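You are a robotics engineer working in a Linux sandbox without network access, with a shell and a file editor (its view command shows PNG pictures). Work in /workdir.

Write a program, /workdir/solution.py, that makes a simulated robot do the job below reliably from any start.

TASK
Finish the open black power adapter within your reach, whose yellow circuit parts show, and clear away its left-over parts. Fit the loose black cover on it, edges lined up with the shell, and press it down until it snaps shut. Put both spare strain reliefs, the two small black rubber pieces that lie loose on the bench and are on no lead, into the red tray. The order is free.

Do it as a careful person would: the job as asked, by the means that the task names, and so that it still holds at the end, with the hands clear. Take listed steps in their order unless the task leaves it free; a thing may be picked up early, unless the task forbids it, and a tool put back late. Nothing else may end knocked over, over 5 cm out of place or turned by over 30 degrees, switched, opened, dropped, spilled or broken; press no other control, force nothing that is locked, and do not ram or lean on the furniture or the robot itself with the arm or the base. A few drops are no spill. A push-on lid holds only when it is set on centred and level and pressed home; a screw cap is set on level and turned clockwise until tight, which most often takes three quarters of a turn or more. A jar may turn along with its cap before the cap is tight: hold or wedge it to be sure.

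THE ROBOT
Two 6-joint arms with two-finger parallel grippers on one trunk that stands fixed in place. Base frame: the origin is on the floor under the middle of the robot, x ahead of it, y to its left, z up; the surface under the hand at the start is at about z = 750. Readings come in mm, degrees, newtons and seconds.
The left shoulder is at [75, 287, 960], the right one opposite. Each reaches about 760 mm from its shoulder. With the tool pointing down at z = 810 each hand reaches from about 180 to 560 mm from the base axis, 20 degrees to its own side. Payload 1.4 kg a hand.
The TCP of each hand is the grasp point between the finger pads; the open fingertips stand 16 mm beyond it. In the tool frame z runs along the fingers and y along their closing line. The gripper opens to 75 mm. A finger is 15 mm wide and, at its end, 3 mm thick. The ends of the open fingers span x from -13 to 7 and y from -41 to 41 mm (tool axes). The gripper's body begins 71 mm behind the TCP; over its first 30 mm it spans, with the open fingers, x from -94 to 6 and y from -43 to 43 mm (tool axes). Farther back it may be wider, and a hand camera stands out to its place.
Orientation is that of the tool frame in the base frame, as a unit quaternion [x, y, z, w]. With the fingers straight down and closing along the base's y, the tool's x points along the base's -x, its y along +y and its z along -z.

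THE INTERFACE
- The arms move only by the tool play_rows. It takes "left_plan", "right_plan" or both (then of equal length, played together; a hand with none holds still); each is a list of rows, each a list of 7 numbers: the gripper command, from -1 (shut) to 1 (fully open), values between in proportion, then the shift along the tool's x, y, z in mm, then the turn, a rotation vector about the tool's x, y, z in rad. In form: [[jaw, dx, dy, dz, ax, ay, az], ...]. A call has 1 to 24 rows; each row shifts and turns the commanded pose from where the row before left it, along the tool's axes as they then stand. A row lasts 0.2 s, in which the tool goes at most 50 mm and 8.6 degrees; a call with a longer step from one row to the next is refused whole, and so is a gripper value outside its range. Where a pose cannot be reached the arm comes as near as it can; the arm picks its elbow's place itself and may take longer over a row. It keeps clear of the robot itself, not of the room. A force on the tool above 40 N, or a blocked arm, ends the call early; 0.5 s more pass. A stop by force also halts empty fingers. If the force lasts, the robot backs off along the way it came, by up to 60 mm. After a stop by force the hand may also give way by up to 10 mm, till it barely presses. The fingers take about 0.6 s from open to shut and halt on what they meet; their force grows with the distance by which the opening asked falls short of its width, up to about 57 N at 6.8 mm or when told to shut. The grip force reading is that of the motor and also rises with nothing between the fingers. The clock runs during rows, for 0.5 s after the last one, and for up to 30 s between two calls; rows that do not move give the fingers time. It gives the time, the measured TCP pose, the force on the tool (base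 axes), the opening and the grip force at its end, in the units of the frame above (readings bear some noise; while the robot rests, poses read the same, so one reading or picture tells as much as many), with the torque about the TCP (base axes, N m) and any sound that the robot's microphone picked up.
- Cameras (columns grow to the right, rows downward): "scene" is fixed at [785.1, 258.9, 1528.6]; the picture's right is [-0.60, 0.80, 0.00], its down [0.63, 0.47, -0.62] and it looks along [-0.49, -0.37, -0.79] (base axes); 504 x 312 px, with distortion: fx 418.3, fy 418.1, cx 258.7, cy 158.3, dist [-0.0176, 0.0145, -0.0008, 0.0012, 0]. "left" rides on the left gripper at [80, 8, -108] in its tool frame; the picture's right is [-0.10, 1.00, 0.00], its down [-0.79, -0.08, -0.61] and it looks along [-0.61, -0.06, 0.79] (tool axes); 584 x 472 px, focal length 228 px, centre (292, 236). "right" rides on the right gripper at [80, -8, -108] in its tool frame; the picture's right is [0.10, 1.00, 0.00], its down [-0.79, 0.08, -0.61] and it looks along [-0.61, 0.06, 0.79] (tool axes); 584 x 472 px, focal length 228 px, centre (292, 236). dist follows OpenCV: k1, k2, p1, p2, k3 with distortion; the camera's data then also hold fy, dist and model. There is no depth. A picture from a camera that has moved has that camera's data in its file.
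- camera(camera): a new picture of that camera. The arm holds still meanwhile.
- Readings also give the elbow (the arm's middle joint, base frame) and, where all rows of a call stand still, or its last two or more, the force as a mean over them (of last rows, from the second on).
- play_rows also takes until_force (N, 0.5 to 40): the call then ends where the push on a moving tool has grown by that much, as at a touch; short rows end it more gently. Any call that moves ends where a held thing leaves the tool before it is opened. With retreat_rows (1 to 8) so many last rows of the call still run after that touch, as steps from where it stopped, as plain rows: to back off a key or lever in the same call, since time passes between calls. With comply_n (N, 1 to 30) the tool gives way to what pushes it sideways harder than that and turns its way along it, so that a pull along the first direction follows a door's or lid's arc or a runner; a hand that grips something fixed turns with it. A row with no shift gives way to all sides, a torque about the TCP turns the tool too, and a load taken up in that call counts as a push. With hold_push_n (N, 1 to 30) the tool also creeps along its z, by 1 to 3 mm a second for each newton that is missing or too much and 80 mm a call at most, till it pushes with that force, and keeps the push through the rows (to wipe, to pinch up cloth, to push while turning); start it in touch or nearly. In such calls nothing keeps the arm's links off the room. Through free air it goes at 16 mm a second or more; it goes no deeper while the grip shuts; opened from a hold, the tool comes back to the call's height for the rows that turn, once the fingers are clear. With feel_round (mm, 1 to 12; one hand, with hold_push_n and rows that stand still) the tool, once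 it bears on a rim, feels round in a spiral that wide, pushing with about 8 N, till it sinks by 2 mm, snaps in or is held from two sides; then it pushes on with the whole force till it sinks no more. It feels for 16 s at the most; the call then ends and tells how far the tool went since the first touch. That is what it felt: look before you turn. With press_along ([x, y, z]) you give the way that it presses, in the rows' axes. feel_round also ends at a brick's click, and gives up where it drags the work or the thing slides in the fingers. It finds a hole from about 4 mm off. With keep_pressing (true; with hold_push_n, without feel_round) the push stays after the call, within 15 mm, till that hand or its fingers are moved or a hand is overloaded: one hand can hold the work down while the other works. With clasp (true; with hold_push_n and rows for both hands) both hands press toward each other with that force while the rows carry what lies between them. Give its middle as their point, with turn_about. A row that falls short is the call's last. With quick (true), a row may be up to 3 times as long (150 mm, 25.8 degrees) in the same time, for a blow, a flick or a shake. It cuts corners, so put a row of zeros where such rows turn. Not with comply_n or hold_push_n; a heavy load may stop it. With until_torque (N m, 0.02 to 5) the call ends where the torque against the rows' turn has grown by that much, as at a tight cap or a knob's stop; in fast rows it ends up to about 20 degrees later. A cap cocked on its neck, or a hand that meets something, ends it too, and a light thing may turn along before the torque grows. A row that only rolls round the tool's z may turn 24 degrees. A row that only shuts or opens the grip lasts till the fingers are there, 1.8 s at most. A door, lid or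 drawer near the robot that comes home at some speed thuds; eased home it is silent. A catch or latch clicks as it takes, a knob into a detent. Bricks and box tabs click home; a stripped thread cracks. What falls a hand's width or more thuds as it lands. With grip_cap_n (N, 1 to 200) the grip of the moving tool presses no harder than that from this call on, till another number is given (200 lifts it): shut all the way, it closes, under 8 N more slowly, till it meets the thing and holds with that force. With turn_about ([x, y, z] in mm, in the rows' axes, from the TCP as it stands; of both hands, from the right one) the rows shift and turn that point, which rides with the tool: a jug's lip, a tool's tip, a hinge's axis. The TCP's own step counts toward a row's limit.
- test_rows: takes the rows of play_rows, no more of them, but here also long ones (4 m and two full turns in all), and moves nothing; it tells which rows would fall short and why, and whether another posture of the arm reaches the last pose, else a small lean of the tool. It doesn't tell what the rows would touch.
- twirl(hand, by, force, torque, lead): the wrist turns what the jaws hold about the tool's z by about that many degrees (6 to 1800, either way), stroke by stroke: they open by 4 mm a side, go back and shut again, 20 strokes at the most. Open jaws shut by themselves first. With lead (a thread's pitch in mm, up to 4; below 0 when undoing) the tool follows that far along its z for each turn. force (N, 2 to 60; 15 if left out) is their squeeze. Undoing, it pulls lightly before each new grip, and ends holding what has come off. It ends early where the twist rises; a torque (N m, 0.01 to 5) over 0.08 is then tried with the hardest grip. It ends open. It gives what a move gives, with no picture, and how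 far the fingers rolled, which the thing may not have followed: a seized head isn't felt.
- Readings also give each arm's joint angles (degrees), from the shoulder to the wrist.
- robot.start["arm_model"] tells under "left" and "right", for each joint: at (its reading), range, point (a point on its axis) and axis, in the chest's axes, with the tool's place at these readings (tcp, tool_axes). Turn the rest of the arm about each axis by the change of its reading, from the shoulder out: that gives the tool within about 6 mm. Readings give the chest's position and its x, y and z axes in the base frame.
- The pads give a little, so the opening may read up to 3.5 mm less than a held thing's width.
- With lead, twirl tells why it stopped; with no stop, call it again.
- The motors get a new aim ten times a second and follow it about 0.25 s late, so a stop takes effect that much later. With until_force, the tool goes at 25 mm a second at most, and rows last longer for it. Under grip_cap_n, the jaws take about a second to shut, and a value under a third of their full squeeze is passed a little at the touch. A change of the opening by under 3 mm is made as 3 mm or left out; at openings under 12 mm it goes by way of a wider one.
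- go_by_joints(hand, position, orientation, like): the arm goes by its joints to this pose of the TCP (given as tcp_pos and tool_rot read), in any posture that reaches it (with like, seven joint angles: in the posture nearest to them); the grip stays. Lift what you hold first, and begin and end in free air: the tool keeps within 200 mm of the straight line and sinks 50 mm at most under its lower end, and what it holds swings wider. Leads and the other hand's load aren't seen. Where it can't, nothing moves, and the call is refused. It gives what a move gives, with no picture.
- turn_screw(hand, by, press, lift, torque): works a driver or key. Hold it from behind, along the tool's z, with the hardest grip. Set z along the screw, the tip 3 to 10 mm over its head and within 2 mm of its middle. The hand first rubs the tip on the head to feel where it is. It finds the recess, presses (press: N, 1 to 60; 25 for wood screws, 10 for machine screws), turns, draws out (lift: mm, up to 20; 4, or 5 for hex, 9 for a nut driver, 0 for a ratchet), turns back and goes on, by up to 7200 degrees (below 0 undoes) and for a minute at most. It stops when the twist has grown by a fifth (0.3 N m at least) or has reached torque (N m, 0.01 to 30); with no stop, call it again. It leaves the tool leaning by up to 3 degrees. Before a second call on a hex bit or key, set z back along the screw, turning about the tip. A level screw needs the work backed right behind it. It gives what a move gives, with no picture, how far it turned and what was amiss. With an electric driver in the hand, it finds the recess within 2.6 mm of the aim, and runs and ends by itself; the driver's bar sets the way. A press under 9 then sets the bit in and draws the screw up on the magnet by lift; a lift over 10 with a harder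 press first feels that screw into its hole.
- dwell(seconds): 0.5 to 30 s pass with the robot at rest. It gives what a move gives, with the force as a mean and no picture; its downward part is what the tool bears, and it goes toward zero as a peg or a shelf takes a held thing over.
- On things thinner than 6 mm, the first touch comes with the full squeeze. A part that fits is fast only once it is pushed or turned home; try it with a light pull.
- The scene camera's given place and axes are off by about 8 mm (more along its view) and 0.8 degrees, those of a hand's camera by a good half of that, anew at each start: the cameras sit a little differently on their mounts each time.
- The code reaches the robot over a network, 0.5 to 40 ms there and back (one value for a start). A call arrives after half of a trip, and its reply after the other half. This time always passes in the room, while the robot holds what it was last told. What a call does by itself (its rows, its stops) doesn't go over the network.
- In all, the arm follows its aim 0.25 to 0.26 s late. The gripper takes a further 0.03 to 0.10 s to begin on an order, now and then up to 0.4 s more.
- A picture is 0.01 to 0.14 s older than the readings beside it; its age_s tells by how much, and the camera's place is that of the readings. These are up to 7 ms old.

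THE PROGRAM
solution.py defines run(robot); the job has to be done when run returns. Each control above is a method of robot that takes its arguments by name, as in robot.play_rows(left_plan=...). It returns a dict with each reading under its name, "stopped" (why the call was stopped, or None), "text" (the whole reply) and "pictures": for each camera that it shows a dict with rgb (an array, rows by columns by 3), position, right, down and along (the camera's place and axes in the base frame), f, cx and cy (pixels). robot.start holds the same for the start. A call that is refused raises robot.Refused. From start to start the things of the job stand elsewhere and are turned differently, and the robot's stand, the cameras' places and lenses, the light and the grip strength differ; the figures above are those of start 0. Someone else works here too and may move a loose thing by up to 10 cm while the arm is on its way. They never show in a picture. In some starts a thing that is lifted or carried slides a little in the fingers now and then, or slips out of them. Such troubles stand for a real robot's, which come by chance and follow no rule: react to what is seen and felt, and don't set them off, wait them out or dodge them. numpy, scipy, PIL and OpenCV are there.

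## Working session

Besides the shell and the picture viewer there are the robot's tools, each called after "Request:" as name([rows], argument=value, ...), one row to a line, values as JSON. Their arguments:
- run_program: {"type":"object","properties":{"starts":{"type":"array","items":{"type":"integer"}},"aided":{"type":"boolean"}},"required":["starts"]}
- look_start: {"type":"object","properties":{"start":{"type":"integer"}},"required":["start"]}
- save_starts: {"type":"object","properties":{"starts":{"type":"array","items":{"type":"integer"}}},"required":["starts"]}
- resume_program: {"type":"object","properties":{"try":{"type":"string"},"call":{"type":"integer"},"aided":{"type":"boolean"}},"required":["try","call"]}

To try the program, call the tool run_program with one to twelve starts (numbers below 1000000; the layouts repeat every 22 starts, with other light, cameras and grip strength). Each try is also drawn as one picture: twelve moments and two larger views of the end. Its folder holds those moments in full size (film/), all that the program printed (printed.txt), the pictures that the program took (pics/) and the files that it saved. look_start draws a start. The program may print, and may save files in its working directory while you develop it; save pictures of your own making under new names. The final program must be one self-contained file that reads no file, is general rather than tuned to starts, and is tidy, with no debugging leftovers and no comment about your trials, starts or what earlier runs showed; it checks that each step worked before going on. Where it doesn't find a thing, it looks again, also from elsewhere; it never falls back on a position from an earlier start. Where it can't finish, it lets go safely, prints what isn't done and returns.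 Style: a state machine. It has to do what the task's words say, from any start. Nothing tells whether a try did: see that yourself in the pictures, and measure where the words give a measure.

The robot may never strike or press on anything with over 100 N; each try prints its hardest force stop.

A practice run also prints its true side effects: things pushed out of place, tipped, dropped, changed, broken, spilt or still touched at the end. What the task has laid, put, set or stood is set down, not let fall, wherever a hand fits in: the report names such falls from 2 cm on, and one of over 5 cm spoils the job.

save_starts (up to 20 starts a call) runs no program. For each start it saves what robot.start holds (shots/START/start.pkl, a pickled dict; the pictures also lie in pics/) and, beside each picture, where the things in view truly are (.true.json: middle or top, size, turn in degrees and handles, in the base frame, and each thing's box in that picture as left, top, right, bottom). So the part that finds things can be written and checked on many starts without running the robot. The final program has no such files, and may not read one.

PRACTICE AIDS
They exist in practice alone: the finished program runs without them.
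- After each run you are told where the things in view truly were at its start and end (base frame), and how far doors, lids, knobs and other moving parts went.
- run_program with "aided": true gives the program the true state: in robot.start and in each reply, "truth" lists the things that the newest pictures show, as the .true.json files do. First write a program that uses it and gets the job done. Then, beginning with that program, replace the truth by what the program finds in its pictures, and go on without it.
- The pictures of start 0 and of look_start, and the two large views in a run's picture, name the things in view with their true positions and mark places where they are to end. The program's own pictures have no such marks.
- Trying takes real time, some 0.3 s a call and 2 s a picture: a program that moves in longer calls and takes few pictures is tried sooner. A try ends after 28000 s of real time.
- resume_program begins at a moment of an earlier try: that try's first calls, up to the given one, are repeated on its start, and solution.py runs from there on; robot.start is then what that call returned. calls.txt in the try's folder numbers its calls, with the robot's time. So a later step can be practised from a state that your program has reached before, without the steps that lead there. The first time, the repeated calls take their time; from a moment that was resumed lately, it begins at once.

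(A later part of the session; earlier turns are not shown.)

```bash
cd /workdir; cat src/c_arm.py src/e_reliefs.py
```

```text
# ---------------------------------------------------------------- the arms

TRAVEL_Z = 860.0      # the hand clears everything on the bench at this height


class Arm:
    """One arm with its hand and camera. Poses given to it are true poses in the bench frame."""

    JOINTS = [0, 1, 3, 4, 5, 6]
    FRICTION = np.array([0.2, 1.15, 0.6, 0.55, 0.25, 0.4])   # how far the aim leads each joint before it slips
    LEVER = np.array([9.0, 9.0, 5.0, 4.0, 3.0, 1.2])         # mm at the hand per degree
    STIFFNESS = np.radians([80.0, 80, 80, 10, 10, 10])       # N m per degree
    PARKED = {"left": np.array([-40.0, 0, 98, 82, 90, 0]), "right": np.array([8.0, 5, 95, 80, 90, 8])}
    LEAST_BEND, GOOD_BEND = 38.0, 65.0                       # of the elbow: the straighter the arm, the more it jerks

    def __init__(self, robot, side):
        self.robot, self.side = robot, side
        start = robot.start
        model = start["arm_model"][side]
        self.zero, self.limits, self.pivots, self.axes = (
            np.array(model[key], float)[self.JOINTS] for key in ("at", "range", "point", "axis"))
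        self.axes /= norm(self.axes, axis=1)[:, None]
        self.zero_tool = frame(Rotation.from_matrix(np.transpose(model["tool_axes"])).as_matrix(), model["tcp"])
        self.chest = frame(Rotation.from_matrix(np.transpose(start["chest axes"])).as_matrix(),
                           start["chest position"])
        self.from_base = np.eye(4)
        self.error = np.zeros(6)          # from the pose that is read to the true one
        self.placed = False               # whether a picture has told that error yet
        self.overrating = 0.0             # how much too high the pictures put the hand
        self.jaw = 1.0
        self.sounds = []                  # what was heard while this arm moved
        self.note(start)
        self.aim = self.joints.copy()     # the joint angles that the motors are told
        self.nominal_mount = inv(self.read_pose) @ View(start["pictures"][side]).pose
        self.mount, self.calibrated = self.nominal_mount, False
        self.gains = white_balance(start["pictures"][side])

    # Kinematics

    def forward(self, joints):
        """The pose that is read at these joint angles, and its slopes by them."""
        link = self.from_base @ self.chest
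        pivots, axes = np.zeros((6, 3)), np.zeros((6, 3))
        for k, rotation in enumerate(turn(self.axes * (joints - self.zero)[:, None])):
            pivots[k], axes[k] = apply(link, self.pivots[k]), link[:3, :3] @ self.axes[k]
            link = link @ frame(rotation, self.pivots[k] - rotation @ self.pivots[k])
        pose = link @ self.zero_tool
        return pose, np.vstack([np.radians(np.cross(axes, pose[:3, 3] - pivots)).T, axes.T])

    def inverse(self, pose, joints):
        """Joint angles near the given ones at which that pose is read, and what is left over."""
        weight = np.array([1, 1, 1, 3, 3, 3.0])
        for _ in range(25):
            reached, slopes = self.forward(joints)
            miss, slopes = between(reached, pose) * weight, slopes * weight[:, None]
            if norm(miss) < 0.02:
                break
            step = np.linalg.solve(slopes.T @ slopes + 0.005 * np.eye(6), slopes.T @ miss)
            joints = np.clip(joints + step * min(1, 25 / max(abs(step).max(), 1e-9)), *self.limits.T)
            joints[2] = max(joints[2], 16.0)
        return joints, norm(miss)

    def to_read(self, pose):
        return nudged(pose, -self.error)

    def joints_for(self, pose):
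        """Joint angles for a true pose, or None where it is out of reach."""
        joints, miss = self.inverse(self.to_read(pose), np.array([30.0, 50, 60, 50, 90, 0]))
        margin = np.minimum(joints - self.limits[:, 0], self.limits[:, 1] - joints).min()
        return joints if miss < 0.3 and joints[2] > self.LEAST_BEND - 8 and margin > 3 else None

    def bend(self, pose):
        joints = self.joints_for(pose)
        return 0.0 if joints is None else joints[2]

    def way_to(self, spot):
        """From the shoulder to a spot, as seen from above."""
        return np.asarray(spot)[:2] - apply(self.from_base @ self.chest, self.pivots[0])[:2]

    def heading(self, spot):
        """The yaw at which the arm points at a spot."""
        return np.degrees(np.arctan2(*self.way_to(spot)[::-1]))

    def easiest(self, leans, poses_at):
        """The first lean at whose poses the elbow is well bent, else the best one; None if all are out of reach."""
        bends = {}
        for lean in leans:
            bends[lean] = min(map(self.bend, poses_at(lean)))
            if bends[lean] > self.GOOD_BEND:
                break
        lean = max(bends, key=bends.get)
        return lean if bends[lean] > self.LEAST_BEND else None

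    def lean_for(self, places, leans):
        """The easiest lean with which the fingertips reach all the places, or None."""
        return self.easiest(leans, lambda lean: [tip_at(place, lean) for place in places])

    def vantage(self, spot, distance):
        """A pose at which the fingers point at the spot from that far, or None."""
        def pose_at(lean):
            return backed(frame(pointing(self.heading(spot), lean), spot), distance)

        lean = self.easiest(range(0, 41, 4), lambda lean: [pose_at(lean)])
        return None if lean is None else pose_at(lean)

    # Readings

    def note(self, reply):
        self.reply = reply
        joints = np.array(reply[self.side + "_joint angles"], float)[self.JOINTS]
        pose, slopes = self.forward(joints)
        # The angles are read in tenths of a degree; the tool's position is read more finely.
        rest = apply(self.from_base, reply[self.side + "_tcp_pos"]) - pose[:3, 3]
        self.joints = joints + np.linalg.pinv(slopes[:3]) @ rest
        self.read_pose = self.forward(self.joints)[0]
        self.opening = reply[self.side + "_width"]
        self.force = self.from_base[:3, :3] @ reply[self.side + "_ft_force"]

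    def use_bench(self, bench):
        self.from_base = inv(bench)
        self.note(self.reply)

    @property
    def pose(self):
        return nudged(self.read_pose, self.error)

    @property
    def strain(self):
        """How far the aim leads each joint, as a share of what its friction bears."""
        return (self.aim - self.joints) / self.FRICTION

    @property
    def clearance(self):
        """How high over the bench the lower fingertip is."""
        tips = apply(self.pose, box([6], (-self.opening / 2, self.opening / 2), [TIP_Z]))
        return np.min(tips[:, 2] - surface_height(tips[:, 0]))

    @property
    def holding(self):
        """Whether something keeps the fingers from shutting."""
        return self.jaw == -1 and self.opening > 2.5

    # Motion

    def play(self, path, still=0, **options):
        """Send the aim through these joint angles; tells whether the arm went the whole way."""
        rows, last = [], self.forward(self.aim)[0]
        for joints in path:
            pose = self.forward(joints)[0]
            way = between(last, pose)
            count = int(max(norm(way[:3]) / 48, norm(way[3:]) / 8.4)) + 1
            for step in [nudged(last, way * (k + 1) / count) for k in range(count)]:
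                rows.append([self.jaw, *map(float, apply(inv(last), step[:3, 3])),
                             *map(float, Rotation.from_matrix(last[:3, :3].T @ step[:3, :3]).as_rotvec())])
                last = step
        rows += [[self.jaw] + [0.0] * 6] * still
        for first in range(0, len(rows), 24):
            reply = self.robot.play_rows(**{self.side + "_plan": rows[first:first + 24]}, **options)
            self.note(reply)
            self.sounds += [sound for sound in ("snap", "pop") if sound in str(reply.get("heard"))]
            if reply["stopped"] or "out of reach" in reply["text"]:
                self.aim = self.joints.copy()
                self.anchor()
                return False
        if len(path):
            self.aim = path[-1]
        return True

    def path_to(self, goal, pace, straight=True):
        """Joint angles, a row apart, from the present aim to the goal."""
        start, end = self.forward(self.aim)[0], self.forward(goal)[0]
        way = between(start, end)
        swing = 0 if straight else np.max(abs(goal - self.aim) * self.LEVER)
        count = int(max(norm(way[:3]), swing, norm(way[3:]) * 5) / pace) + 1
        path = []
        for share in np.arange(1, count) / count:
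            joints = self.aim + share * (goal - self.aim)
            path.append(self.inverse(nudged(start, share * way), joints)[0] if straight else joints)
        return path + [goal]

    def drive(self, goal, pace, straight=True):
        """Go to these joint angles, aiming each past its goal by what friction will hold it back."""
        return self.play(self.path_to(goal + 0.7 * np.sign(goal - self.joints) * self.FRICTION, pace, straight))

    def move(self, pose, pace=20.0):
        """Go to the pose along a straight line, if it is within reach."""
        goal, miss = self.inverse(self.to_read(pose), self.joints)
        return miss < 1 and self.drive(goal, pace)

    def travel(self, pose, pace=35.0):
        """Go to the pose by the joints, at a safe height."""
        goal = None if pose is None else self.joints_for(pose)
        if goal is None or not self.rise_clear():
            return False
        above = self.inverse(self.to_read(raised(pose, max(TRAVEL_Z - pose[2, 3], 0))), goal)[0]
        return self.drive(above, pace, straight=False) and (pose[2, 3] >= TRAVEL_Z or self.move(pose))

    def rise(self, height, pace=15.0):
        """Go straight up, or by the shoulder alone where the arm is too stretched for that."""
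        if self.joints_for(raised(self.pose, height)) is not None:
            return self.move(raised(self.pose, height), pace)
        return self.drive(self.joints + np.eye(6)[1] * height / self.forward(self.joints)[1][2, 1], pace, False)

    def rise_clear(self):
        return self.pose[2, 3] > TRAVEL_Z - 10 or self.rise(TRAVEL_Z - self.pose[2, 3])

    def park(self):
        """Lift the hand and swing it out of the other arm's way."""
        self.rise_clear()
        return self.drive(self.PARKED[self.side], 45.0, straight=False)

    def anchor(self):
        """Give the motors their present aim anew, outright: rows only ever shift it."""
        pose = inv(self.from_base) @ self.forward(self.aim)[0]
        self.note(self.robot.go_by_joints(hand=self.side, position=pose[:3, 3].tolist(),
                                          orientation=Rotation.from_matrix(pose[:3, :3]).as_quat().tolist(),
                                          like=np.insert(self.aim, 2, 0).tolist()))

    def relax(self):
        """Aim at where the arm stands, so that friction alone holds it."""
        return self.play([self.joints])

    def edge_toward(self, pose, slack, spare_shoulder):
        """Wind up a little the aim of each joint that has to move. The shoulder slips in the longest jerks."""
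        slopes, miss = self.forward(self.joints)[1] / slack[:, None], between(self.pose, pose) / slack
        for shoulder in (1e4, 0.1) if spare_shoulder else (0.1,):
            wanted = np.linalg.solve(slopes.T @ slopes + np.diag([0.1, shoulder, 0.1, 0.1, 0.1, 0.1]), slopes.T @ miss)
            if abs(miss - slopes @ wanted).max() < 0.7:
                break
        way, wanted = np.sign(wanted), abs(wanted) / self.FRICTION
        wound = way * (np.maximum(way * self.strain, 0.4) + np.minimum(0.7 * wanted, 0.3))
        return self.play([self.joints + self.FRICTION * np.where(wanted > 0.15, wound, 0.5 * self.strain)])

    def creep(self, pose, slack, angle=0.8):
        """Come to rest at the pose, within the slack along x, y and z; back off upward from anything in the way."""
        slack, strained = np.r_[slack, angle, angle, 0.75 * angle], 0
        for _ in range(40):
            if np.all(abs(between(self.pose, pose)) < slack):
                self.play([], still=1)
                if np.all(abs(between(self.pose, pose)) < 1.2 * slack):
                    return True
            elif not self.edge_toward(pose, slack, True):
                break
            strained = strained + 1 if abs(self.strain[1:4]).max() > 2.5 else 0
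            if strained > 2:
                self.rise(6)
                break
        return False

    def feel_down(self, pose):
        """Sink toward the pose until the hand bears on something, and rest there; tells whether it does."""
        for _ in range(60):
            height = self.pose[2, 3] - pose[2, 3]
            if height < 0 or not self.edge_toward(raised(pose, height - 6), np.ones(6), False):
                break
            if self.force[2] > 5:
                return self.relax()
        self.relax()
        return False

    def push(self, force, joints):
        """From these joint angles, aim each joint as far ahead as it takes to push down with that force."""
        pose, slopes = self.forward(joints)
        way = np.r_[0.4 * pose[:2, 2], -1]       # a little along the fingers, where the arm is stiffer
        torques = force * way @ slopes[:3] / np.radians(1) / 1000
        return self.play(self.path_to(joints + torques / self.STIFFNESS, 8.0, straight=False), still=2)

    def drag(self, shift):
        """With the fingertips on a thing, draw it along the bench."""
        touch = self.read_pose
        for share in np.linspace(0, 1, 5):
            if not self.push(8, self.inverse(nudged(touch, share * np.r_[shift, 0, 0, 0, 0]), self.joints)[0]):
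                break
        self.relax()

    def set_down(self, pose):
        """Lower the small thing between the fingertips till it rests, and let go of it."""
        self.move(raised(pose, 20), 12)
        self.feel_down(raised(pose, 3))
        self.set_opening(self.opening + 12)
        self.rise(70)

    def set_opening(self, opening, **options):
        self.jaw = float(np.clip(2 * opening / FULL_OPENING - 1, -1, 1))
        return self.play([], still=3, **options)

    # Sight

    def view_of(self, picture):
        view = View(picture, self.gains)
        read_pose, view.pose = self.from_base @ view.pose, self.mount
        pinched = [box((-22, 18), (-14, 14), (0, 24))] if self.holding and self.opening < 30 else []
        for part in hand_parts(self.opening) + pinched:
            view.hidden |= view.silhouette(part, 3 if self.calibrated else 12)
        view.pose = read_pose
        return view

    def place(self, view):
        """Place a view by the bench's edges, and learn from it how far the readings are off."""
        near, wide = np.array([3, 0, 3, 1, 1, 1.0]), np.array([12, 0, 9, 3, 3, 3.0])
        guess = raised(self.pose, self.overrating)
        fits = [fit_bench(view, guess, self.mount, near)] if self.placed else []
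        for spread in (near * 1.5, wide):
            if not fits or max(share for _, share in fits) < 0.55:
                fits.append(fit_bench(view, align_bench(view, guess, self.mount, spread), self.mount, spread))
        doubt = 0.04 * self.placed       # the error's angles change little from pose to pose
        tool, share = max(fits, key=lambda fit: fit[1] - doubt * norm(between(self.pose, fit[0])[3:]))
        view.placed = share > 0.35
        if view.placed:
            self.error, self.placed = between(self.read_pose, raised(tool, -self.overrating)), True
        view.pose = self.pose @ self.mount
        view.balance()
        return view

    def calibrate(self, views):
        """Find how the camera sits on the hand, from views taken with the fingers fully open."""
        mount, support = fit_mount(views, self.nominal_mount, FULL_OPENING)
        if support > 0.6:
            self.mount, self.calibrated = mount, True

    def gauge(self):
        """With a fingertip on the bench, learn how much too high the pictures put the hand; tells whether it could."""
        if not self.look().placed or abs(self.clearance) > 5.5:
            return False
        self.overrating += self.clearance
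        self.error[2] -= self.clearance
        return True

    def look(self):
        return self.place(self.view_of(self.robot.camera(camera=self.side)["pictures"][self.side]))



# ------------------------------------------------------ the strain reliefs

def brightness(rgb):
    """On a log scale, so that an edge counts alike on light and on dark ground."""
    return np.log(0.4 * rgb[..., 0] + 0.6 * rgb[..., 1] + 8).astype(np.float32)


def resting(view, point):
    """Where a relief lies that shows at this point: in the groove, on the boards or beside them."""
    eye = view.pose[:3, 3]
    groove, boards, bench = (eye + (point - eye) * (ground + RELIEF_HEIGHT - eye[2]) / (point[2] - eye[2])
                             for ground in (GROOVE_Z, BOARD_Z, BENCH_Z))
    return groove if abs(groove[0]) < GROOVE_HALF - 2 else boards if BOARDS_NEAR < boards[0] < BOARDS_FAR else bench


def fit_relief(view, spot, reach=5):
    """Fit a strain relief near a spot: its pose, the contrast of its outline, and its support."""
    image = 100 * brightness(view.rgb)
    shifts = box(range(-reach, reach + 1), range(-reach, reach + 1), [0])[:, None]
    scale = view.focal / apply(inv(view.pose), spot)[2]
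    found = []
    for yaw in range(0, 360, 15):
        points, normals = outline(view, RELIEF, flat(*spot, yaw))
        pixels = view.project(apply(flat(*spot, yaw), points) + shifts)
        rise = sample(image, pixels + (1 + scale) * normals) - sample(image, pixels - 0.8 * normals)
        contrast = (np.clip(rise, -30, 60) * view.shows(pixels)).mean(axis=1)
        found.append((contrast.max(), yaw, spot + shifts[contrast.argmax(), 0]))
    contrast, yaw, spot = max(found, key=lambda fit: fit[0])
    pose, support = fit_shape(view, RELIEF, flat(*resting(view, spot), yaw), [2, 2, 0, 0, 0, 10], image=image)
    return pose, contrast, support


class Ground(TopView):
    """The bench near a camera, and what lies on it. Bare, the bench looks alike all along its length.

    With leeway (0 to 2), fainter things and less tidy surroundings still pass for a loose relief.
    """

    def __init__(self, view, leeway=0):
        super().__init__(view, BOARD_Z + 1, xs=(-260, 330), ys=(-480, 380))
        self.view, self.leeway = view, leeway
        self.valid &= (self.distance < 480) & (self.x > BENCH_EDGE)
        # The bright trim mirrors the room, so its shades tell nothing.
        self.light = np.minimum(brightness(self.rgb), np.where(self.x < TRIM_EDGE + 2, 4.7, 9).astype(np.float32))
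        self.usual = np.ma.median(np.ma.array(self.light, mask=~self.valid), axis=1).filled(0)[:, None]
        self.darkening = (self.usual - self.light) * self.valid
        self.dark = black(self.rgb) & (self.darkening > 0.5)
        self.cases = np.zeros_like(self.dark)
        for blob in self.blobs(opened(self.dark, 7)):
            self.cases[tuple((blob - self.origin).T)] = len(blob) > 600
        self.cases = closed(self.cases, 33)
        wood = (self.x > TRIM_EDGE) & (self.x < BOARDS_FAR) & (abs(self.x - BENCH_LINES[:, :1, None]).min(axis=0) > 6)
        self.cloth = wood & (abs(self.x) > GROOVE_HALF) & (woodiness(self.rgb) < 0.2) & (self.rgb[..., 0] < 235)
        self.cloth = opened(self.cloth & ~self.dark & self.valid, 7)

    def specks(self):
        """Spots that are darker than the bench to either side of them."""
        dips = cv2.morphologyEx(self.light, cv2.MORPH_BLACKHAT, np.ones((1, 35), np.uint8))
        dips = cv2.GaussianBlur(np.minimum(dips, 0.8) * self.valid, (0, 0), 3.5)
        peaks = (dips == cv2.dilate(dips, disk(15))) & (dips > np.where(self.usual > 4.75, 0.3, 0.16) * 0.8 ** self.leeway)
        blocked = self.cases | ~self.valid & (self.x > BENCH_EDGE)
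        peaks &= ~grown(blocked, 10) & (self.distance < 2 * (self.eye[2] - BOARD_Z))
        return [resting(self.view, np.r_[cell + self.origin, self.height]) for cell in np.argwhere(peaks)]

    def covered_by(self, relief, margin):
        return sample(self.view.silhouette(apply(relief, RELIEF), margin), self.pixels) > 0

    def on_lead(self, relief):
        """Whether a dark line runs on from the thin end, as it does from the plug and from a fitted relief."""
        lines = np.minimum(self.darkening, cv2.morphologyEx(self.light, cv2.MORPH_BLACKHAT, disk(11)))
        fan = np.array([[(x, y, -2) for y in np.linspace(-1, 1, 21) * (0.45 * x - 2.5)] for x in range(13, 28)])
        darkness = np.percentile(self.behind(lines, apply(relief, fan)).max(axis=1), 20)
        return darkness > 0.3 + 0.05 * self.leeway + 0.3 * (abs(relief[0, 3]) < GROOVE_HALF)

    def lies_free(self, relief, support):
        """Whether it is black, on no lead, and has the barer bench round it the less clear its outline is."""
        colour = np.median(self.behind(self.rgb, apply(relief, box(range(-8, 4), (-1, 0, 1), [0]))), axis=0)
        own = self.covered_by(relief, 2)
        ring = grown(own, 4) & ~own
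        odd = self.dark & (self.darkening > 0.75) | (self.darkening < -0.75) | self.cloth | (redness(self.rgb) > 0.5)
        depth = self.darkening[self.covered_by(relief, 0)].mean() - np.median(self.darkening[ring])
        dark = depth > 0.25 - 0.02 * self.leeway or relief[0, 3] < TRIM_EDGE + 2
        bare = support - 2 * odd[ring].mean() > 0.44 - 0.05 * self.leeway and self.darkening[ring].std() < 0.4
        return dark and bare and black(colour) and colour[0] < 95 + 10 * self.leeway and not self.on_lead(relief)

    def reliefs(self):
        """The poses of the loose strain reliefs, the clearest first."""
        found = []
        fits = [fit_relief(self.view, spot) for spot in self.specks()]
        for pose, contrast, support in sorted(fits, key=lambda fit: -fit[1] * fit[2]):
            clear = contrast > 32 - 2 * self.leeway and support > 0.44 and BENCH_EDGE + 2 < pose[0, 3] < 280
            if clear and not any_near(found, pose, 17) and self.lies_free(pose, support):
                found.append(pose)
        return found

    def heights(self, without=None):
        """How high the bench, or whatever lies there, reaches at each spot."""
        heights = cv2.dilate(np.float32(surface_height(self.x)), disk(3))
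        dark = self.dark if without is None else self.dark & ~self.covered_by(without, 4)
        for mask, margin, top in ((dark, 2, heights + 5), (opened(dark, 5), 2, heights + 11), (self.cloth, 3, heights + 12),
                                  (self.cases, 3, BOARD_Z + 40), (opened(redness(self.rgb) > 0.5, 9), 10, TRAY_RIM_Z)):
            heights = np.where(grown(mask & self.valid, margin), np.maximum(heights, top), heights)
        return heights

    def intrusion(self, heights, points):
        """How deep the deepest of these points would sink into something."""
        cells = np.clip(np.round(points[..., :2] - self.origin).astype(int), 0, np.array(heights.shape) - 1)
        return np.maximum(heights[cells[..., 0], cells[..., 1]] - points[..., 2], 0).max(axis=-1)


def plan_grip(arm, ground, relief, tried=()):
    """The best grip on a relief, across it or by its ends: the tool's pose, or None, its opening and the yaw."""
    waist = np.array([-2.0, 0, -RELIEF_HEIGHT])      # near the thick end: the thin one would squirt out of the grip
    heights, middle = ground.heights(relief), apply(relief, waist)
    grips = []
    for yaw in np.r_[0, 180, yaw_of(relief) + np.arange(0, 360, 10)]:
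        offset = yaw - yaw_of(relief)
        place = flat(*middle, yaw)
        lean = arm.lean_for([raised(place, 50)], range(0, 41, 5)) if abs(wrapped(offset, 90)) < 35 else None
        if lean is None:
            continue
        extent = ((RELIEF - waist) @ turn([0, 0, offset]))[:, 1]
        awkward = (0.08 * abs(wrapped(offset, 90)) + 1.2 * (abs(wrapped(offset, 180)) > 45) + 0.04 * lean
                   + 0.06 * max(arm.GOOD_BEND - arm.bend(tip_at(place, lean)), 0)
                   + 0.004 * abs(wrapped(yaw - arm.heading(middle)))
                   + sum(abs(wrapped(yaw - old, 180)) < 25 for old in tried))
        for gaps in box((3, 5, 8), (3, 5, 8), [0])[:, :2]:
            low, high = extent.min() - gaps[0], extent.max() + gaps[1]
            points = hand_points(high - low)
            for ahead in range(-5, 7):
                pose = tip_at(place @ flat(ahead + 0.09 * lean - 6, (low + high) / 2, 0, 0), lean)
                depth = ground.intrusion(heights, apply(pose, points))
                grips.append((awkward + np.sum(3 / gaps) + 0.04 * ahead ** 2 + depth, depth, pose, high - low, yaw))
    grips = [grip for grip in grips if grip[1] < 7]
    return min(grips, key=lambda grip: grip[0])[2:] if grips else (None, 0, np.nan)


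def plan_handover(arm, ground):
    """A spot of bare bench with room around it, within easy reach of both arms; or None."""
    heights = ground.heights()
    bare = ground.valid & (heights <= cv2.dilate(np.float32(surface_height(ground.x)), disk(3)))
    room = np.minimum(cv2.distanceTransform(np.uint8(bare), cv2.DIST_L2, 3), 50)
    places = []
    for x, y, _ in box((-125, -105, -40), range(-200, -19, 15), [0]):
        place = flat(x, y, surface_height(x), arm.heading((x, y)))
        if ground.intrusion(heights, apply(tip_at(raised(place, 1), 0), hand_points(30))) == 0:
            places.append((room[tuple(np.int32([x, y]) - ground.origin)] - 0.05 * abs(y + 110), place))
    return max(places, key=lambda place: place[0])[1] if places else None


def reliefs_in(view, tray):
    """Where small black things lie on the tray's floor, in the tray's frame."""
    top = TopView(view, TRAY_FLOOR_Z + RELIEF_HEIGHT, xs=(-220, 400))
    floor = np.all(abs((np.dstack([top.x, top.y]) - tray[:2, 3]) @ tray[:2, :2]) < TRAY_FLOOR, axis=2)
    tint = (top.rgb[..., 0] - top.rgb[..., 1]) / (top.rgb[..., 0] + 30)
    dark = (tint < 0.42) & (top.rgb[..., 0] < 130) & closed(redness(top.rgb) > 0.5, 31)
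    red, found = redness(top.rgb) > 0.5, []
    for blob in top.blobs(opened(dark & floor, 3)):
        own = np.zeros_like(floor)
        own[tuple((blob - top.origin).T)] = True
        if 40 < len(blob) < 600 and red[grown(own, 5) & ~grown(own, 3)].mean() > 0.8:
            found += [apply(inv(tray), [*blob.mean(axis=0), 0])[:2]] * (1 + (len(blob) > 190))
    return found


def plan_release(arm, tray, taken):
    """A tool pose on the tray's floor, well clear of its rim and of what lies in it; or None."""
    poses, hand = [], hand_points(30)
    for spot in box(range(-60, 61, 15), range(-36, 37, 12), [TRAY_FLOOR_Z - BENCH_Z]):
        apart = min([40] + [norm(spot[:2] - other) for other in taken])
        for lean in range(0, 41, 8):
            pose = tip_at(flat(*apply(tray, spot), arm.heading(apply(tray, spot))), lean)
            points = apply(inv(tray) @ pose, hand)
            beside = abs(np.min(TRAY_FLOOR + 10 - abs(points[:, :2]), axis=1)) - 7
            clearance = min(np.maximum(beside, points[:, 2] + BENCH_Z - TRAY_RIM_Z).min(), 20)
            bend = min(arm.bend(raised(pose, 75)), arm.GOOD_BEND) if clearance > 3 and apart > 22 else 0
            if bend > arm.LEAST_BEND:
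                poses.append((clearance + 0.5 * (bend + apart) - 0.1 * lean - 0.05 * norm(spot[:2]), pose))
    return max(poses, key=lambda pose: pose[0])[1] if poses else None
```

```bash
cd /workdir; cat src/a_base.py src/d_things.py
```

```text
"""Close the open power adapter and put both spare strain reliefs into the red tray.

All geometry is reckoned in the bench frame: x runs across the bench, away from
the robot, from the middle of the groove; y runs along the bench, from straight
ahead of the robot; z is the height over the floor. Lengths are in mm and angles in degrees.

The arms' readings are some way off the truth, so every picture is first placed
by the bench's long edges, and the fingertips in it tell where the hand is.
"""
from collections import Counter

import cv2
import numpy as np
from numpy.linalg import inv, norm
from scipy.spatial.transform import Rotation


# ---------------------------------------------------------------- geometry

def frame(rotation, position):
    pose = np.eye(4)
    pose[:3, :3] = rotation
    pose[:3, 3] = position
    return pose


def turn(rotvec):
    return Rotation.from_rotvec(rotvec, degrees=True).as_matrix()


def flat(x, y, z, yaw):
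    """A level pose."""
    return frame(turn([0, 0, yaw]), [x, y, z])


def apply(pose, points):
    return np.asarray(points, float) @ pose[:3, :3].T + pose[:3, 3]


def nudged(pose, step):
    """The pose shifted by step[:3] and turned about its origin by step[3:]."""
    return frame(turn(step[3:]) @ pose[:3, :3], pose[:3, 3] + step[:3])


def raised(pose, height):
    return frame(pose[:3, :3], pose[:3, 3] + [0, 0, height])


def backed(pose, distance):
    """A tool pose drawn back along the fingers."""
    return frame(pose[:3, :3], pose[:3, 3] - distance * pose[:3, 2])


def between(a, b):
    """The step that nudges pose a into pose b."""
    rotation = Rotation.from_matrix(b[:3, :3] @ a[:3, :3].T)
    return np.r_[b[:3, 3] - a[:3, 3], rotation.as_rotvec(degrees=True)]


def any_near(poses, pose, reach):
    return any(norm(other[:2, 3] - pose[:2, 3]) < reach for other in poses)


def yaw_of(pose):
    return np.degrees(np.arctan2(pose[1, 0], pose[0, 0]))


def angles_of(pose):
    """Yaw, pitch and roll."""
    return Rotation.from_matrix(pose[:3, :3]).as_euler("ZYX", degrees=True)


def tilt_of(pose):
    return np.degrees(np.arccos(min(abs(pose[2, 2]), 1.0)))


def wrapped(angle, period=360):
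    return (angle + period / 2) % period - period / 2


def pointing(yaw, lean=0.0, roll=0.0):
    """Tool axes: fingers down, the camera looking toward yaw, the tips leant that way."""
    return turn([0, 0, yaw]) @ turn([roll, 0, 0]) @ turn([0, -lean, 0]) @ np.diag([-1.0, 1, -1])


def rounded_box(length, width, radius, rings):
    """Points of a box with round corners; rings are (height, inset) pairs."""
    points = []
    for height, inset in rings:
        for quarter, (sx, sy) in enumerate(((1, 1), (-1, 1), (-1, -1), (1, -1))):
            angle = np.linspace(0, np.pi / 2, 7) + quarter * np.pi / 2
            points.append(np.c_[sx * (length / 2 - radius) + (radius - inset) * np.cos(angle),
                                sy * (width / 2 - radius) + (radius - inset) * np.sin(angle),
                                np.full(7, height)])
    return np.vstack(points)


def box(xs, ys, zs):
    return np.array([(x, y, z) for x in xs for y in ys for z in zs], float)


# ------------------------------------------------------------ known shapes

BENCH_Z, BOARD_Z, GROOVE_Z = 750.0, 756.0, 749.0
BENCH_EDGE, TRIM_EDGE, BOARDS_NEAR, GROOVE_HALF, BOARDS_FAR = -200.0, -170.5, -66.0, 13.2, 74.2
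# The long edges of the wood: x, z and the side on which the wood lies.
BENCH_LINES = np.array([(TRIM_EDGE, BENCH_Z - 0.6, 1), (BOARDS_NEAR, BOARD_Z - 0.6, 1),
                        (-GROOVE_HALF, BOARD_Z, -1), (GROOVE_HALF, BOARD_Z, 1),
                        (BOARDS_FAR, BOARD_Z, -1)])

BOARD_COLOUR = np.array([190.0, 143, 82])

CASE_LENGTH, CASE_WIDTH = 104.0, 58.0
COVER_HEIGHT, SHELL_HEIGHT, PARTS_HEIGHT = 19.0, 17.0, 33.0
LEANING = 12.0          # a cover that is rolled by more than this has slid off the shell to one side
SHUT_HEIGHT = 18.3      # of the cover's edge over the shell's foot
COVER = rounded_box(CASE_LENGTH, CASE_WIDTH, 6.0, [(0, 0), (15.3, 0), (17.2, 0.5), (18.6, 1.9), (19.1, 3.8)])
SHELL = rounded_box(CASE_LENGTH, CASE_WIDTH, 6.2, [(0, 2.4), (0.3, 1.2), (1.2, 0.3), (2.4, 0), (SHELL_HEIGHT, 0)])
CLOSED_ADAPTER = np.vstack([SHELL, COVER + [0, 0, SHUT_HEIGHT + 1]])
OPEN_ADAPTER = rounded_box(CASE_LENGTH, CASE_WIDTH, 6, [(0, 0), (PARTS_HEIGHT, 0)])

TRANSFORMER, LEAD_EXIT, NEAR_RIM = (-8.0, 2.0), -17.0, -51.05      # in the shell, whose x points away from the lead
PARTS = box((-46, 48), (-25, 25), (SHELL_HEIGHT, PARTS_HEIGHT))
LEAD = box((-74, -48), (LEAD_EXIT - 6.5, LEAD_EXIT + 4.5), (12, 22))

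TRAY_RIM_Z, TRAY_FLOOR_Z = 800.0, 752.5
TRAY = rounded_box(208, 158, 14, [(0, 16), (47, 8), (47, 0), (50, 0)])
TRAY_FLOOR = np.array([88.0, 63])      # half its length and width

# A strain relief about its middle, lying on its side; x points to its thin end.
RELIEF = np.array([(x, radius * np.cos(angle), radius * np.sin(angle) - 0.1 * x)
                   for x, radius in ((-10.3, 5.0), (-5.5, 5.0), (10.3, 2.3))
                   for angle in np.radians(range(0, 360, 20))])
RELIEF_HEIGHT = 4.0

FULL_OPENING, TIP_Z = 75.0, 16.0


def tip_at(place, lean, aside=0.0):
    """The tool pose whose fingers lean along a place's x, their lowest corners level with it and to either side."""
    return place @ frame(pointing(0, lean), [0, aside, 0]) @ flat(-6, 0, -TIP_Z, 0)


def fingertip(opening, side):
    """The last 14 mm of a finger, in the tool frame."""
    return np.vstack([box((6, -4.6 - 0.8 * back), side * (opening / 2 + np.array([0, 2.6 + 0.18 * back])),
                          [TIP_Z - back]) for back in (0, 14)])


def hand_parts(opening):
    """Convex parts that together enclose the hand, in the tool frame."""
    parts = [box((8, -94), (-opening / 2 - 30, opening / 2 + 30), (-66, -140)),
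             box((8, -94), (-50, 50), (-68, -140))]
    for side in (1, -1):
        root = box((6, -75), side * (opening / 2 + np.array([0, 28])), [-66])
        parts.append(np.vstack([fingertip(opening, side), root]))
    return parts


def hand_points(opening):
    """Points on the fingers, on their way shut, on the hand's body and on its camera, in the tool frame."""
    points = [box((8, -45, -94), (-45, 0, 45), [-68]), box((60, 80, 105), (-25, 0, 25), [-92])]
    for back in (0, 3, 6, 12, 20, 30, 45, 62):
        halves = np.linspace(2, opening / 2 + 2.6 + 0.25 * back, 5)
        points.append(box(np.linspace(6, -4.6 - 0.8 * back, 5), np.r_[halves, -halves], [TIP_Z - back]))
    return np.vstack(points)


def surface_height(x):
    x = np.asarray(x, float)
    height = np.where((x > BOARDS_NEAR) & (x < BOARDS_FAR), BOARD_Z, BENCH_Z)
    return np.where(abs(x) < GROOVE_HALF, GROOVE_Z, height)



def ground_under(case):
    """The height at which a case lies on the bench."""
    return surface_height(case[0, 3] + np.linspace(-30, 30, 7)).max()

# -------------------------------------------------------------- the things

def yellow(rgb):
    r, g, b = np.moveaxis(rgb, -1, 0)
    return (g > 0.85 * r) & (g < 1.2 * r) & (g - b > 0.2 * g) & (g > 110)


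def black(rgb):
    r, g, b = np.moveaxis(rgb, -1, 0)
    return (r < 180) & (r - b < 0.2 * r + 8) & (g - (r + b) / 2 < 0.06 * g + 6)


def long_axis(blob):
    """The middle of a blob's least rectangle, the yaw of its long side, and its sides."""
    middle, sides, angle = cv2.minAreaRect(blob.astype(np.float32))
    return np.array(middle), wrapped(angle + 90 * (sides[1] > sides[0]), 180), sorted(sides, reverse=True)


def within_reach(spot, bench):
    return norm(apply(bench, [*spot[:2], 0])[:2]) < 780


def shell_clutter(view, shell):
    """Pixels at which the circuit parts, the lead and the boards' white face break the shell's outline."""
    face = box([BOARDS_NEAR], shell[1, 3] + np.array([-80, 80]), (BENCH_Z, BOARD_Z))
    return view.silhouette(apply(shell, PARTS), 1) | view.silhouette(apply(shell, LEAD), 1) | view.silhouette(face, 3)


def rim_offset(view, shell):
    """How far along the shell its near rim, a light line over the even end wall, shows from its place; or None."""
    offsets = np.arange(-12, 8.8, 0.1)
    pixels = view.project(apply(shell, box(NEAR_RIM + offsets, range(-9, 20), [SHELL_HEIGHT])))
    if not view.shows(pixels).all() or not -200 < apply(inv(shell), view.pose[:3, 3])[0] < -80:
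        return None
    r, _, b = sample(view.rgb, pixels).T
    grey = np.maximum(b - 2 * np.maximum(r - 1.15 * b, 0), 0)      # low on the circuit board and on the bench
    profile = np.float32([np.percentile(grey.reshape(len(offsets), -1), 25, axis=1)])
    found = []
    for blur in (1, 1.7):
        model = np.interp(np.arange(-5, 1.8 * blur, 0.1) / blur, (-1.3, -0.2, 0.2, 1.4), (0, 1, 1, -0.4))
        match = cv2.matchTemplate(profile, np.float32([model]), cv2.TM_CCOEFF_NORMED)[0]
        found.append((match.max(), offsets[match.argmax()] + 5))
    match, offset = max(found)
    return offset if match > 0.8 else None


def fit_shell(view, shell, spread, coarse=None, hidden=0):
    """Fit the open shell; spread and coarse are given as x, y, yaw."""
    def fit(pose, steps, first=None):
        steps, first = (None if given is None else np.insert(given, 2, [0, 0, 0]) for given in (steps, first))
        return fit_shape(view, SHELL, pose, steps, first, hidden | shell_clutter(view, pose))

    shell, support = fit(shell, spread, coarse)
    offset = rim_offset(view, shell)
    return (shell, support) if offset is None else fit(shell @ flat(offset, 0, 0, 0), [0, *spread[1:]])


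def ranged(view, shell, hidden):
    """The shell, shifted along the line of sight to its near rim toward where its end would show as wide as it does."""
    points, normals = outline(view, SHELL, shell, 0.7)
    pixels = view.project(apply(shell, points))
    edges, rise = steepest_rise(view.lightness, pixels, normals, 2.5)
    usable = view.shows(pixels, hidden | shell_clutter(view, shell)) & (rise > 18) & (abs(normals[:, 0]) > 0.75)
    flanks = [usable & (points[:, 0] < -30) & (side * points[:, 1] > 0) & (points[:, 2] > 2) for side in (1, -1)]
    if min(map(np.sum, flanks)) < 4:
        return shell
    outward = np.sum((edges - pixels) * normals, axis=1)
    excess = sum(np.median(outward[flank] / abs(normals[flank, 0])) + GLOW for flank in flanks)
    sight = apply(shell, [NEAR_RIM, 0, SHELL_HEIGHT]) - view.pose[:3, 3]
    width = CASE_WIDTH * view.focal / (sight @ view.pose[:3, 2])
    return frame(shell[:3, :3], shell[:3, 3] - 0.7 * excess / width * sight)


def lies_open(view, shell):
    """Whether the yellow transformer shows in the shell."""
    top = box(TRANSFORMER[0] + np.arange(-9, 10), TRANSFORMER[1] + np.arange(-9, 10), [30])
    pixels = view.project(apply(shell, top))
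    return np.mean(yellow(sample(view.rgb, pixels)) & view.shows(pixels)) > 0.15


def find_shell(view, bench):
    """The open adapter's pose, found by its yellow transformer, or None."""
    tops, rims = TopView(view, BOARD_Z + 30), TopView(view, BOARD_Z + 12)
    case = cv2.GaussianBlur(np.float32(woodiness(rims.rgb) < 0.5) * (rims.rgb[..., 0] < 120), (0, 0), 2)
    band = rounded_box(CASE_LENGTH, CASE_WIDTH, 6, [(0, 3)])[:, :2]
    band = np.vstack([band * share + np.roll(band, 1, axis=0) * (1 - share) for share in np.linspace(0, 1, 9)])
    found = []
    for blob in tops.blobs(opened(closed(yellow(tops.rgb), 3), 11)):
        if not 450 < len(blob) < 2200 or not within_reach(blob.mean(axis=0), bench):
            continue
        poses = [flat(*blob.mean(axis=0), BOARD_Z, yaw) @ flat(-TRANSFORMER[0], -TRANSFORMER[1], 0, 0)
                 for yaw in range(-88, 90, 4)]

        def fit(pose):
            inside, outside = ((band * scale @ pose[:2, :2].T + pose[:2, 3] - rims.origin)[:, ::-1]
                               for scale in (1, [1.25, 1.45]))
            return np.mean(sample(case, inside) - sample(case, outside))

        found.append(fit_shell(view, max(poses, key=fit), [5, 5, 3], [4, 4, 3]))
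    return max(found, key=lambda fit: fit[1]) if found else (None, 0.0)


def wire_contrast(view, shell):
    """How clearly the dark output wire crosses the pale circuit board on its way to the shell's side."""
    lines = box(np.arange(-42, -28, 0.5), range(-21, -16), [19]).reshape(-1, 5, 3)
    light = brightness(sample(view.rgb, view.project(apply(shell, lines))))
    return np.median(cv2.morphologyEx(light, cv2.MORPH_BLACKHAT, np.ones((9, 1), np.uint8))[4:-4].max(axis=0))


def find_cases(view, bench, shape, shell=None):
    """Smooth black boxes of the adapter's size that lie flat on the bench: poses and supports, the best first."""
    top = TopView(view, BOARD_Z + shape[:, 2].max() - 4)
    mask = black(top.rgb)
    if shell is not None:
        mask &= sample(view.silhouette(apply(shell, OPEN_ADAPTER)), top.pixels) == 0
    found = []
    for blob in top.blobs(opened(closed(mask, 3), 37)):
        middle, yaw, _ = long_axis(blob)
        if 2500 < len(blob) < 14000 and within_reach(middle, bench):
            ground = ground_under(flat(*middle, 0, yaw))
            found.append(fit_shape(view, shape, flat(*middle, ground, yaw), [5, 5, 1, 1, 1, 3], [7, 7, 0, 0, 0, 5]))
    return sorted(found, key=lambda fit: -fit[1])


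def fit_covered_shell(view, shell):
    """Fit the shell by the end that shows under the cover."""
    cover = box((-50, 60), (-36, 36), (15, 42))
    hidden = view.silhouette(apply(shell, cover)) | view.silhouette(apply(shell, LEAD), 1)
    return fit_shape(view, SHELL, shell, [3, 4, 0, 0, 0, 1], [5, 4, 0, 0, 0, 0], hidden)


def fit_cover_on(view, shell):
    """The pose of the cover on the shell, and its support."""
    seam = view.silhouette(apply(shell, box((-58, -46), (-25, 25), (10, 24))))
    foot = view.silhouette(apply(shell, box((-85, -48), (-38, 38), (0, 4))))      # its edge would pass for the cover's
    image = np.where(foot, np.float32(40), view.lightness)
    fits = []
    for aside, height, coarse in ((0, 19, [7, 4, 0.5, 0, 0, 1]), (0, 20, [2, 3, 1.5, 1, 2, 1]), (0, 24, [3, 4, 3, 5, 3, 2]),
                                  (7, 20, [4, 3, 2, 4, 4, 2]), (-7, 20, [4, 3, 2, 4, 4, 2])):
        guess = shell @ frame(turn([-2 * aside, 0, 0]), [0, aside, height])
        fits.append(fit_shape(view, COVER, guess, [3, 3, 3, 3, 3, 2], coarse, seam, image))
    return max(fits, key=lambda fit: fit[1])


def find_leaning_cover(view, shell):
    """The pose of a cover with one long side on the bench and the other on the shell, and its support."""
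    fits = [(None, 0.0)]
    for side, roll, y in box((1, -1), (20, 35), (20, 32, 44)):
        guess = shell @ frame(turn([-side * roll, 0, 0]), [0, side * y, roll / 2])
        cover, support = fit_shape(view, COVER, guess, [5, 5, 2, 4, 2, 4], [6, 5, 1.5, 4, 1, 6])
        grounded = abs(apply(cover, COVER)[:, 2].min() - shell[2, 3]) < 4
        if grounded and abs(angles_of(cover)[2]) > LEANING and any_near([shell], cover, CASE_WIDTH):
            fits.append((cover, support))
    return max(fits, key=lambda fit: fit[1])


def crowded(cover, shell):
    """Whether the shell stands where a finger has to go to take the cover."""
    room = apply(inv(shell) @ cover, box((-20, 10, 40), (-48, 0, 48), [0]))
    return np.all(abs(room[:, :2]) < [CASE_LENGTH / 2, CASE_WIDTH / 2], axis=1).any()


def find_tray(view, bench):
    """The red tray's pose, and how well its silhouette matches the red patch."""
    top = TopView(view, TRAY_RIM_Z, xs=(-220, 400))
    blobs = [blob for blob in top.blobs(closed(redness(top.rgb) > 0.5, 15))
             if len(blob) > 12000 and within_reach(blob.mean(axis=0), bench)]
    if not blobs:
        return None, 0.0
    middle, yaw, sides = long_axis(blobs[0])
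    red = redness(view.rgb)
    fits = []
    # Part of the tray may be out of sight, so each corner of the red patch is tried as one of the tray's.
    for quarter, seen in ((0, sides), (90, sides[::-1])):
        for corner in box((-1, 1), (-1, 1), [0]) * (np.r_[seen, 0] / 2 - TRAY.max(axis=0)):
            tray, _ = fit_shape(view, TRAY, flat(*middle, BENCH_Z, yaw + quarter) @ flat(*corner, 0),
                                [9, 9, 0, 0, 0, 5], [10, 10, 0, 0, 0, 5], image=np.float32(255 - 255 * red))
            inside, around = (view.silhouette(apply(tray, TRAY), margin) > view.hidden for margin in (0, 30))
            fits.append((tray, np.sum(inside & (red > 0.5)) / (np.sum(inside | around & (red > 0.5)) + 1)))
    return max(fits, key=lambda fit: fit[1])
```

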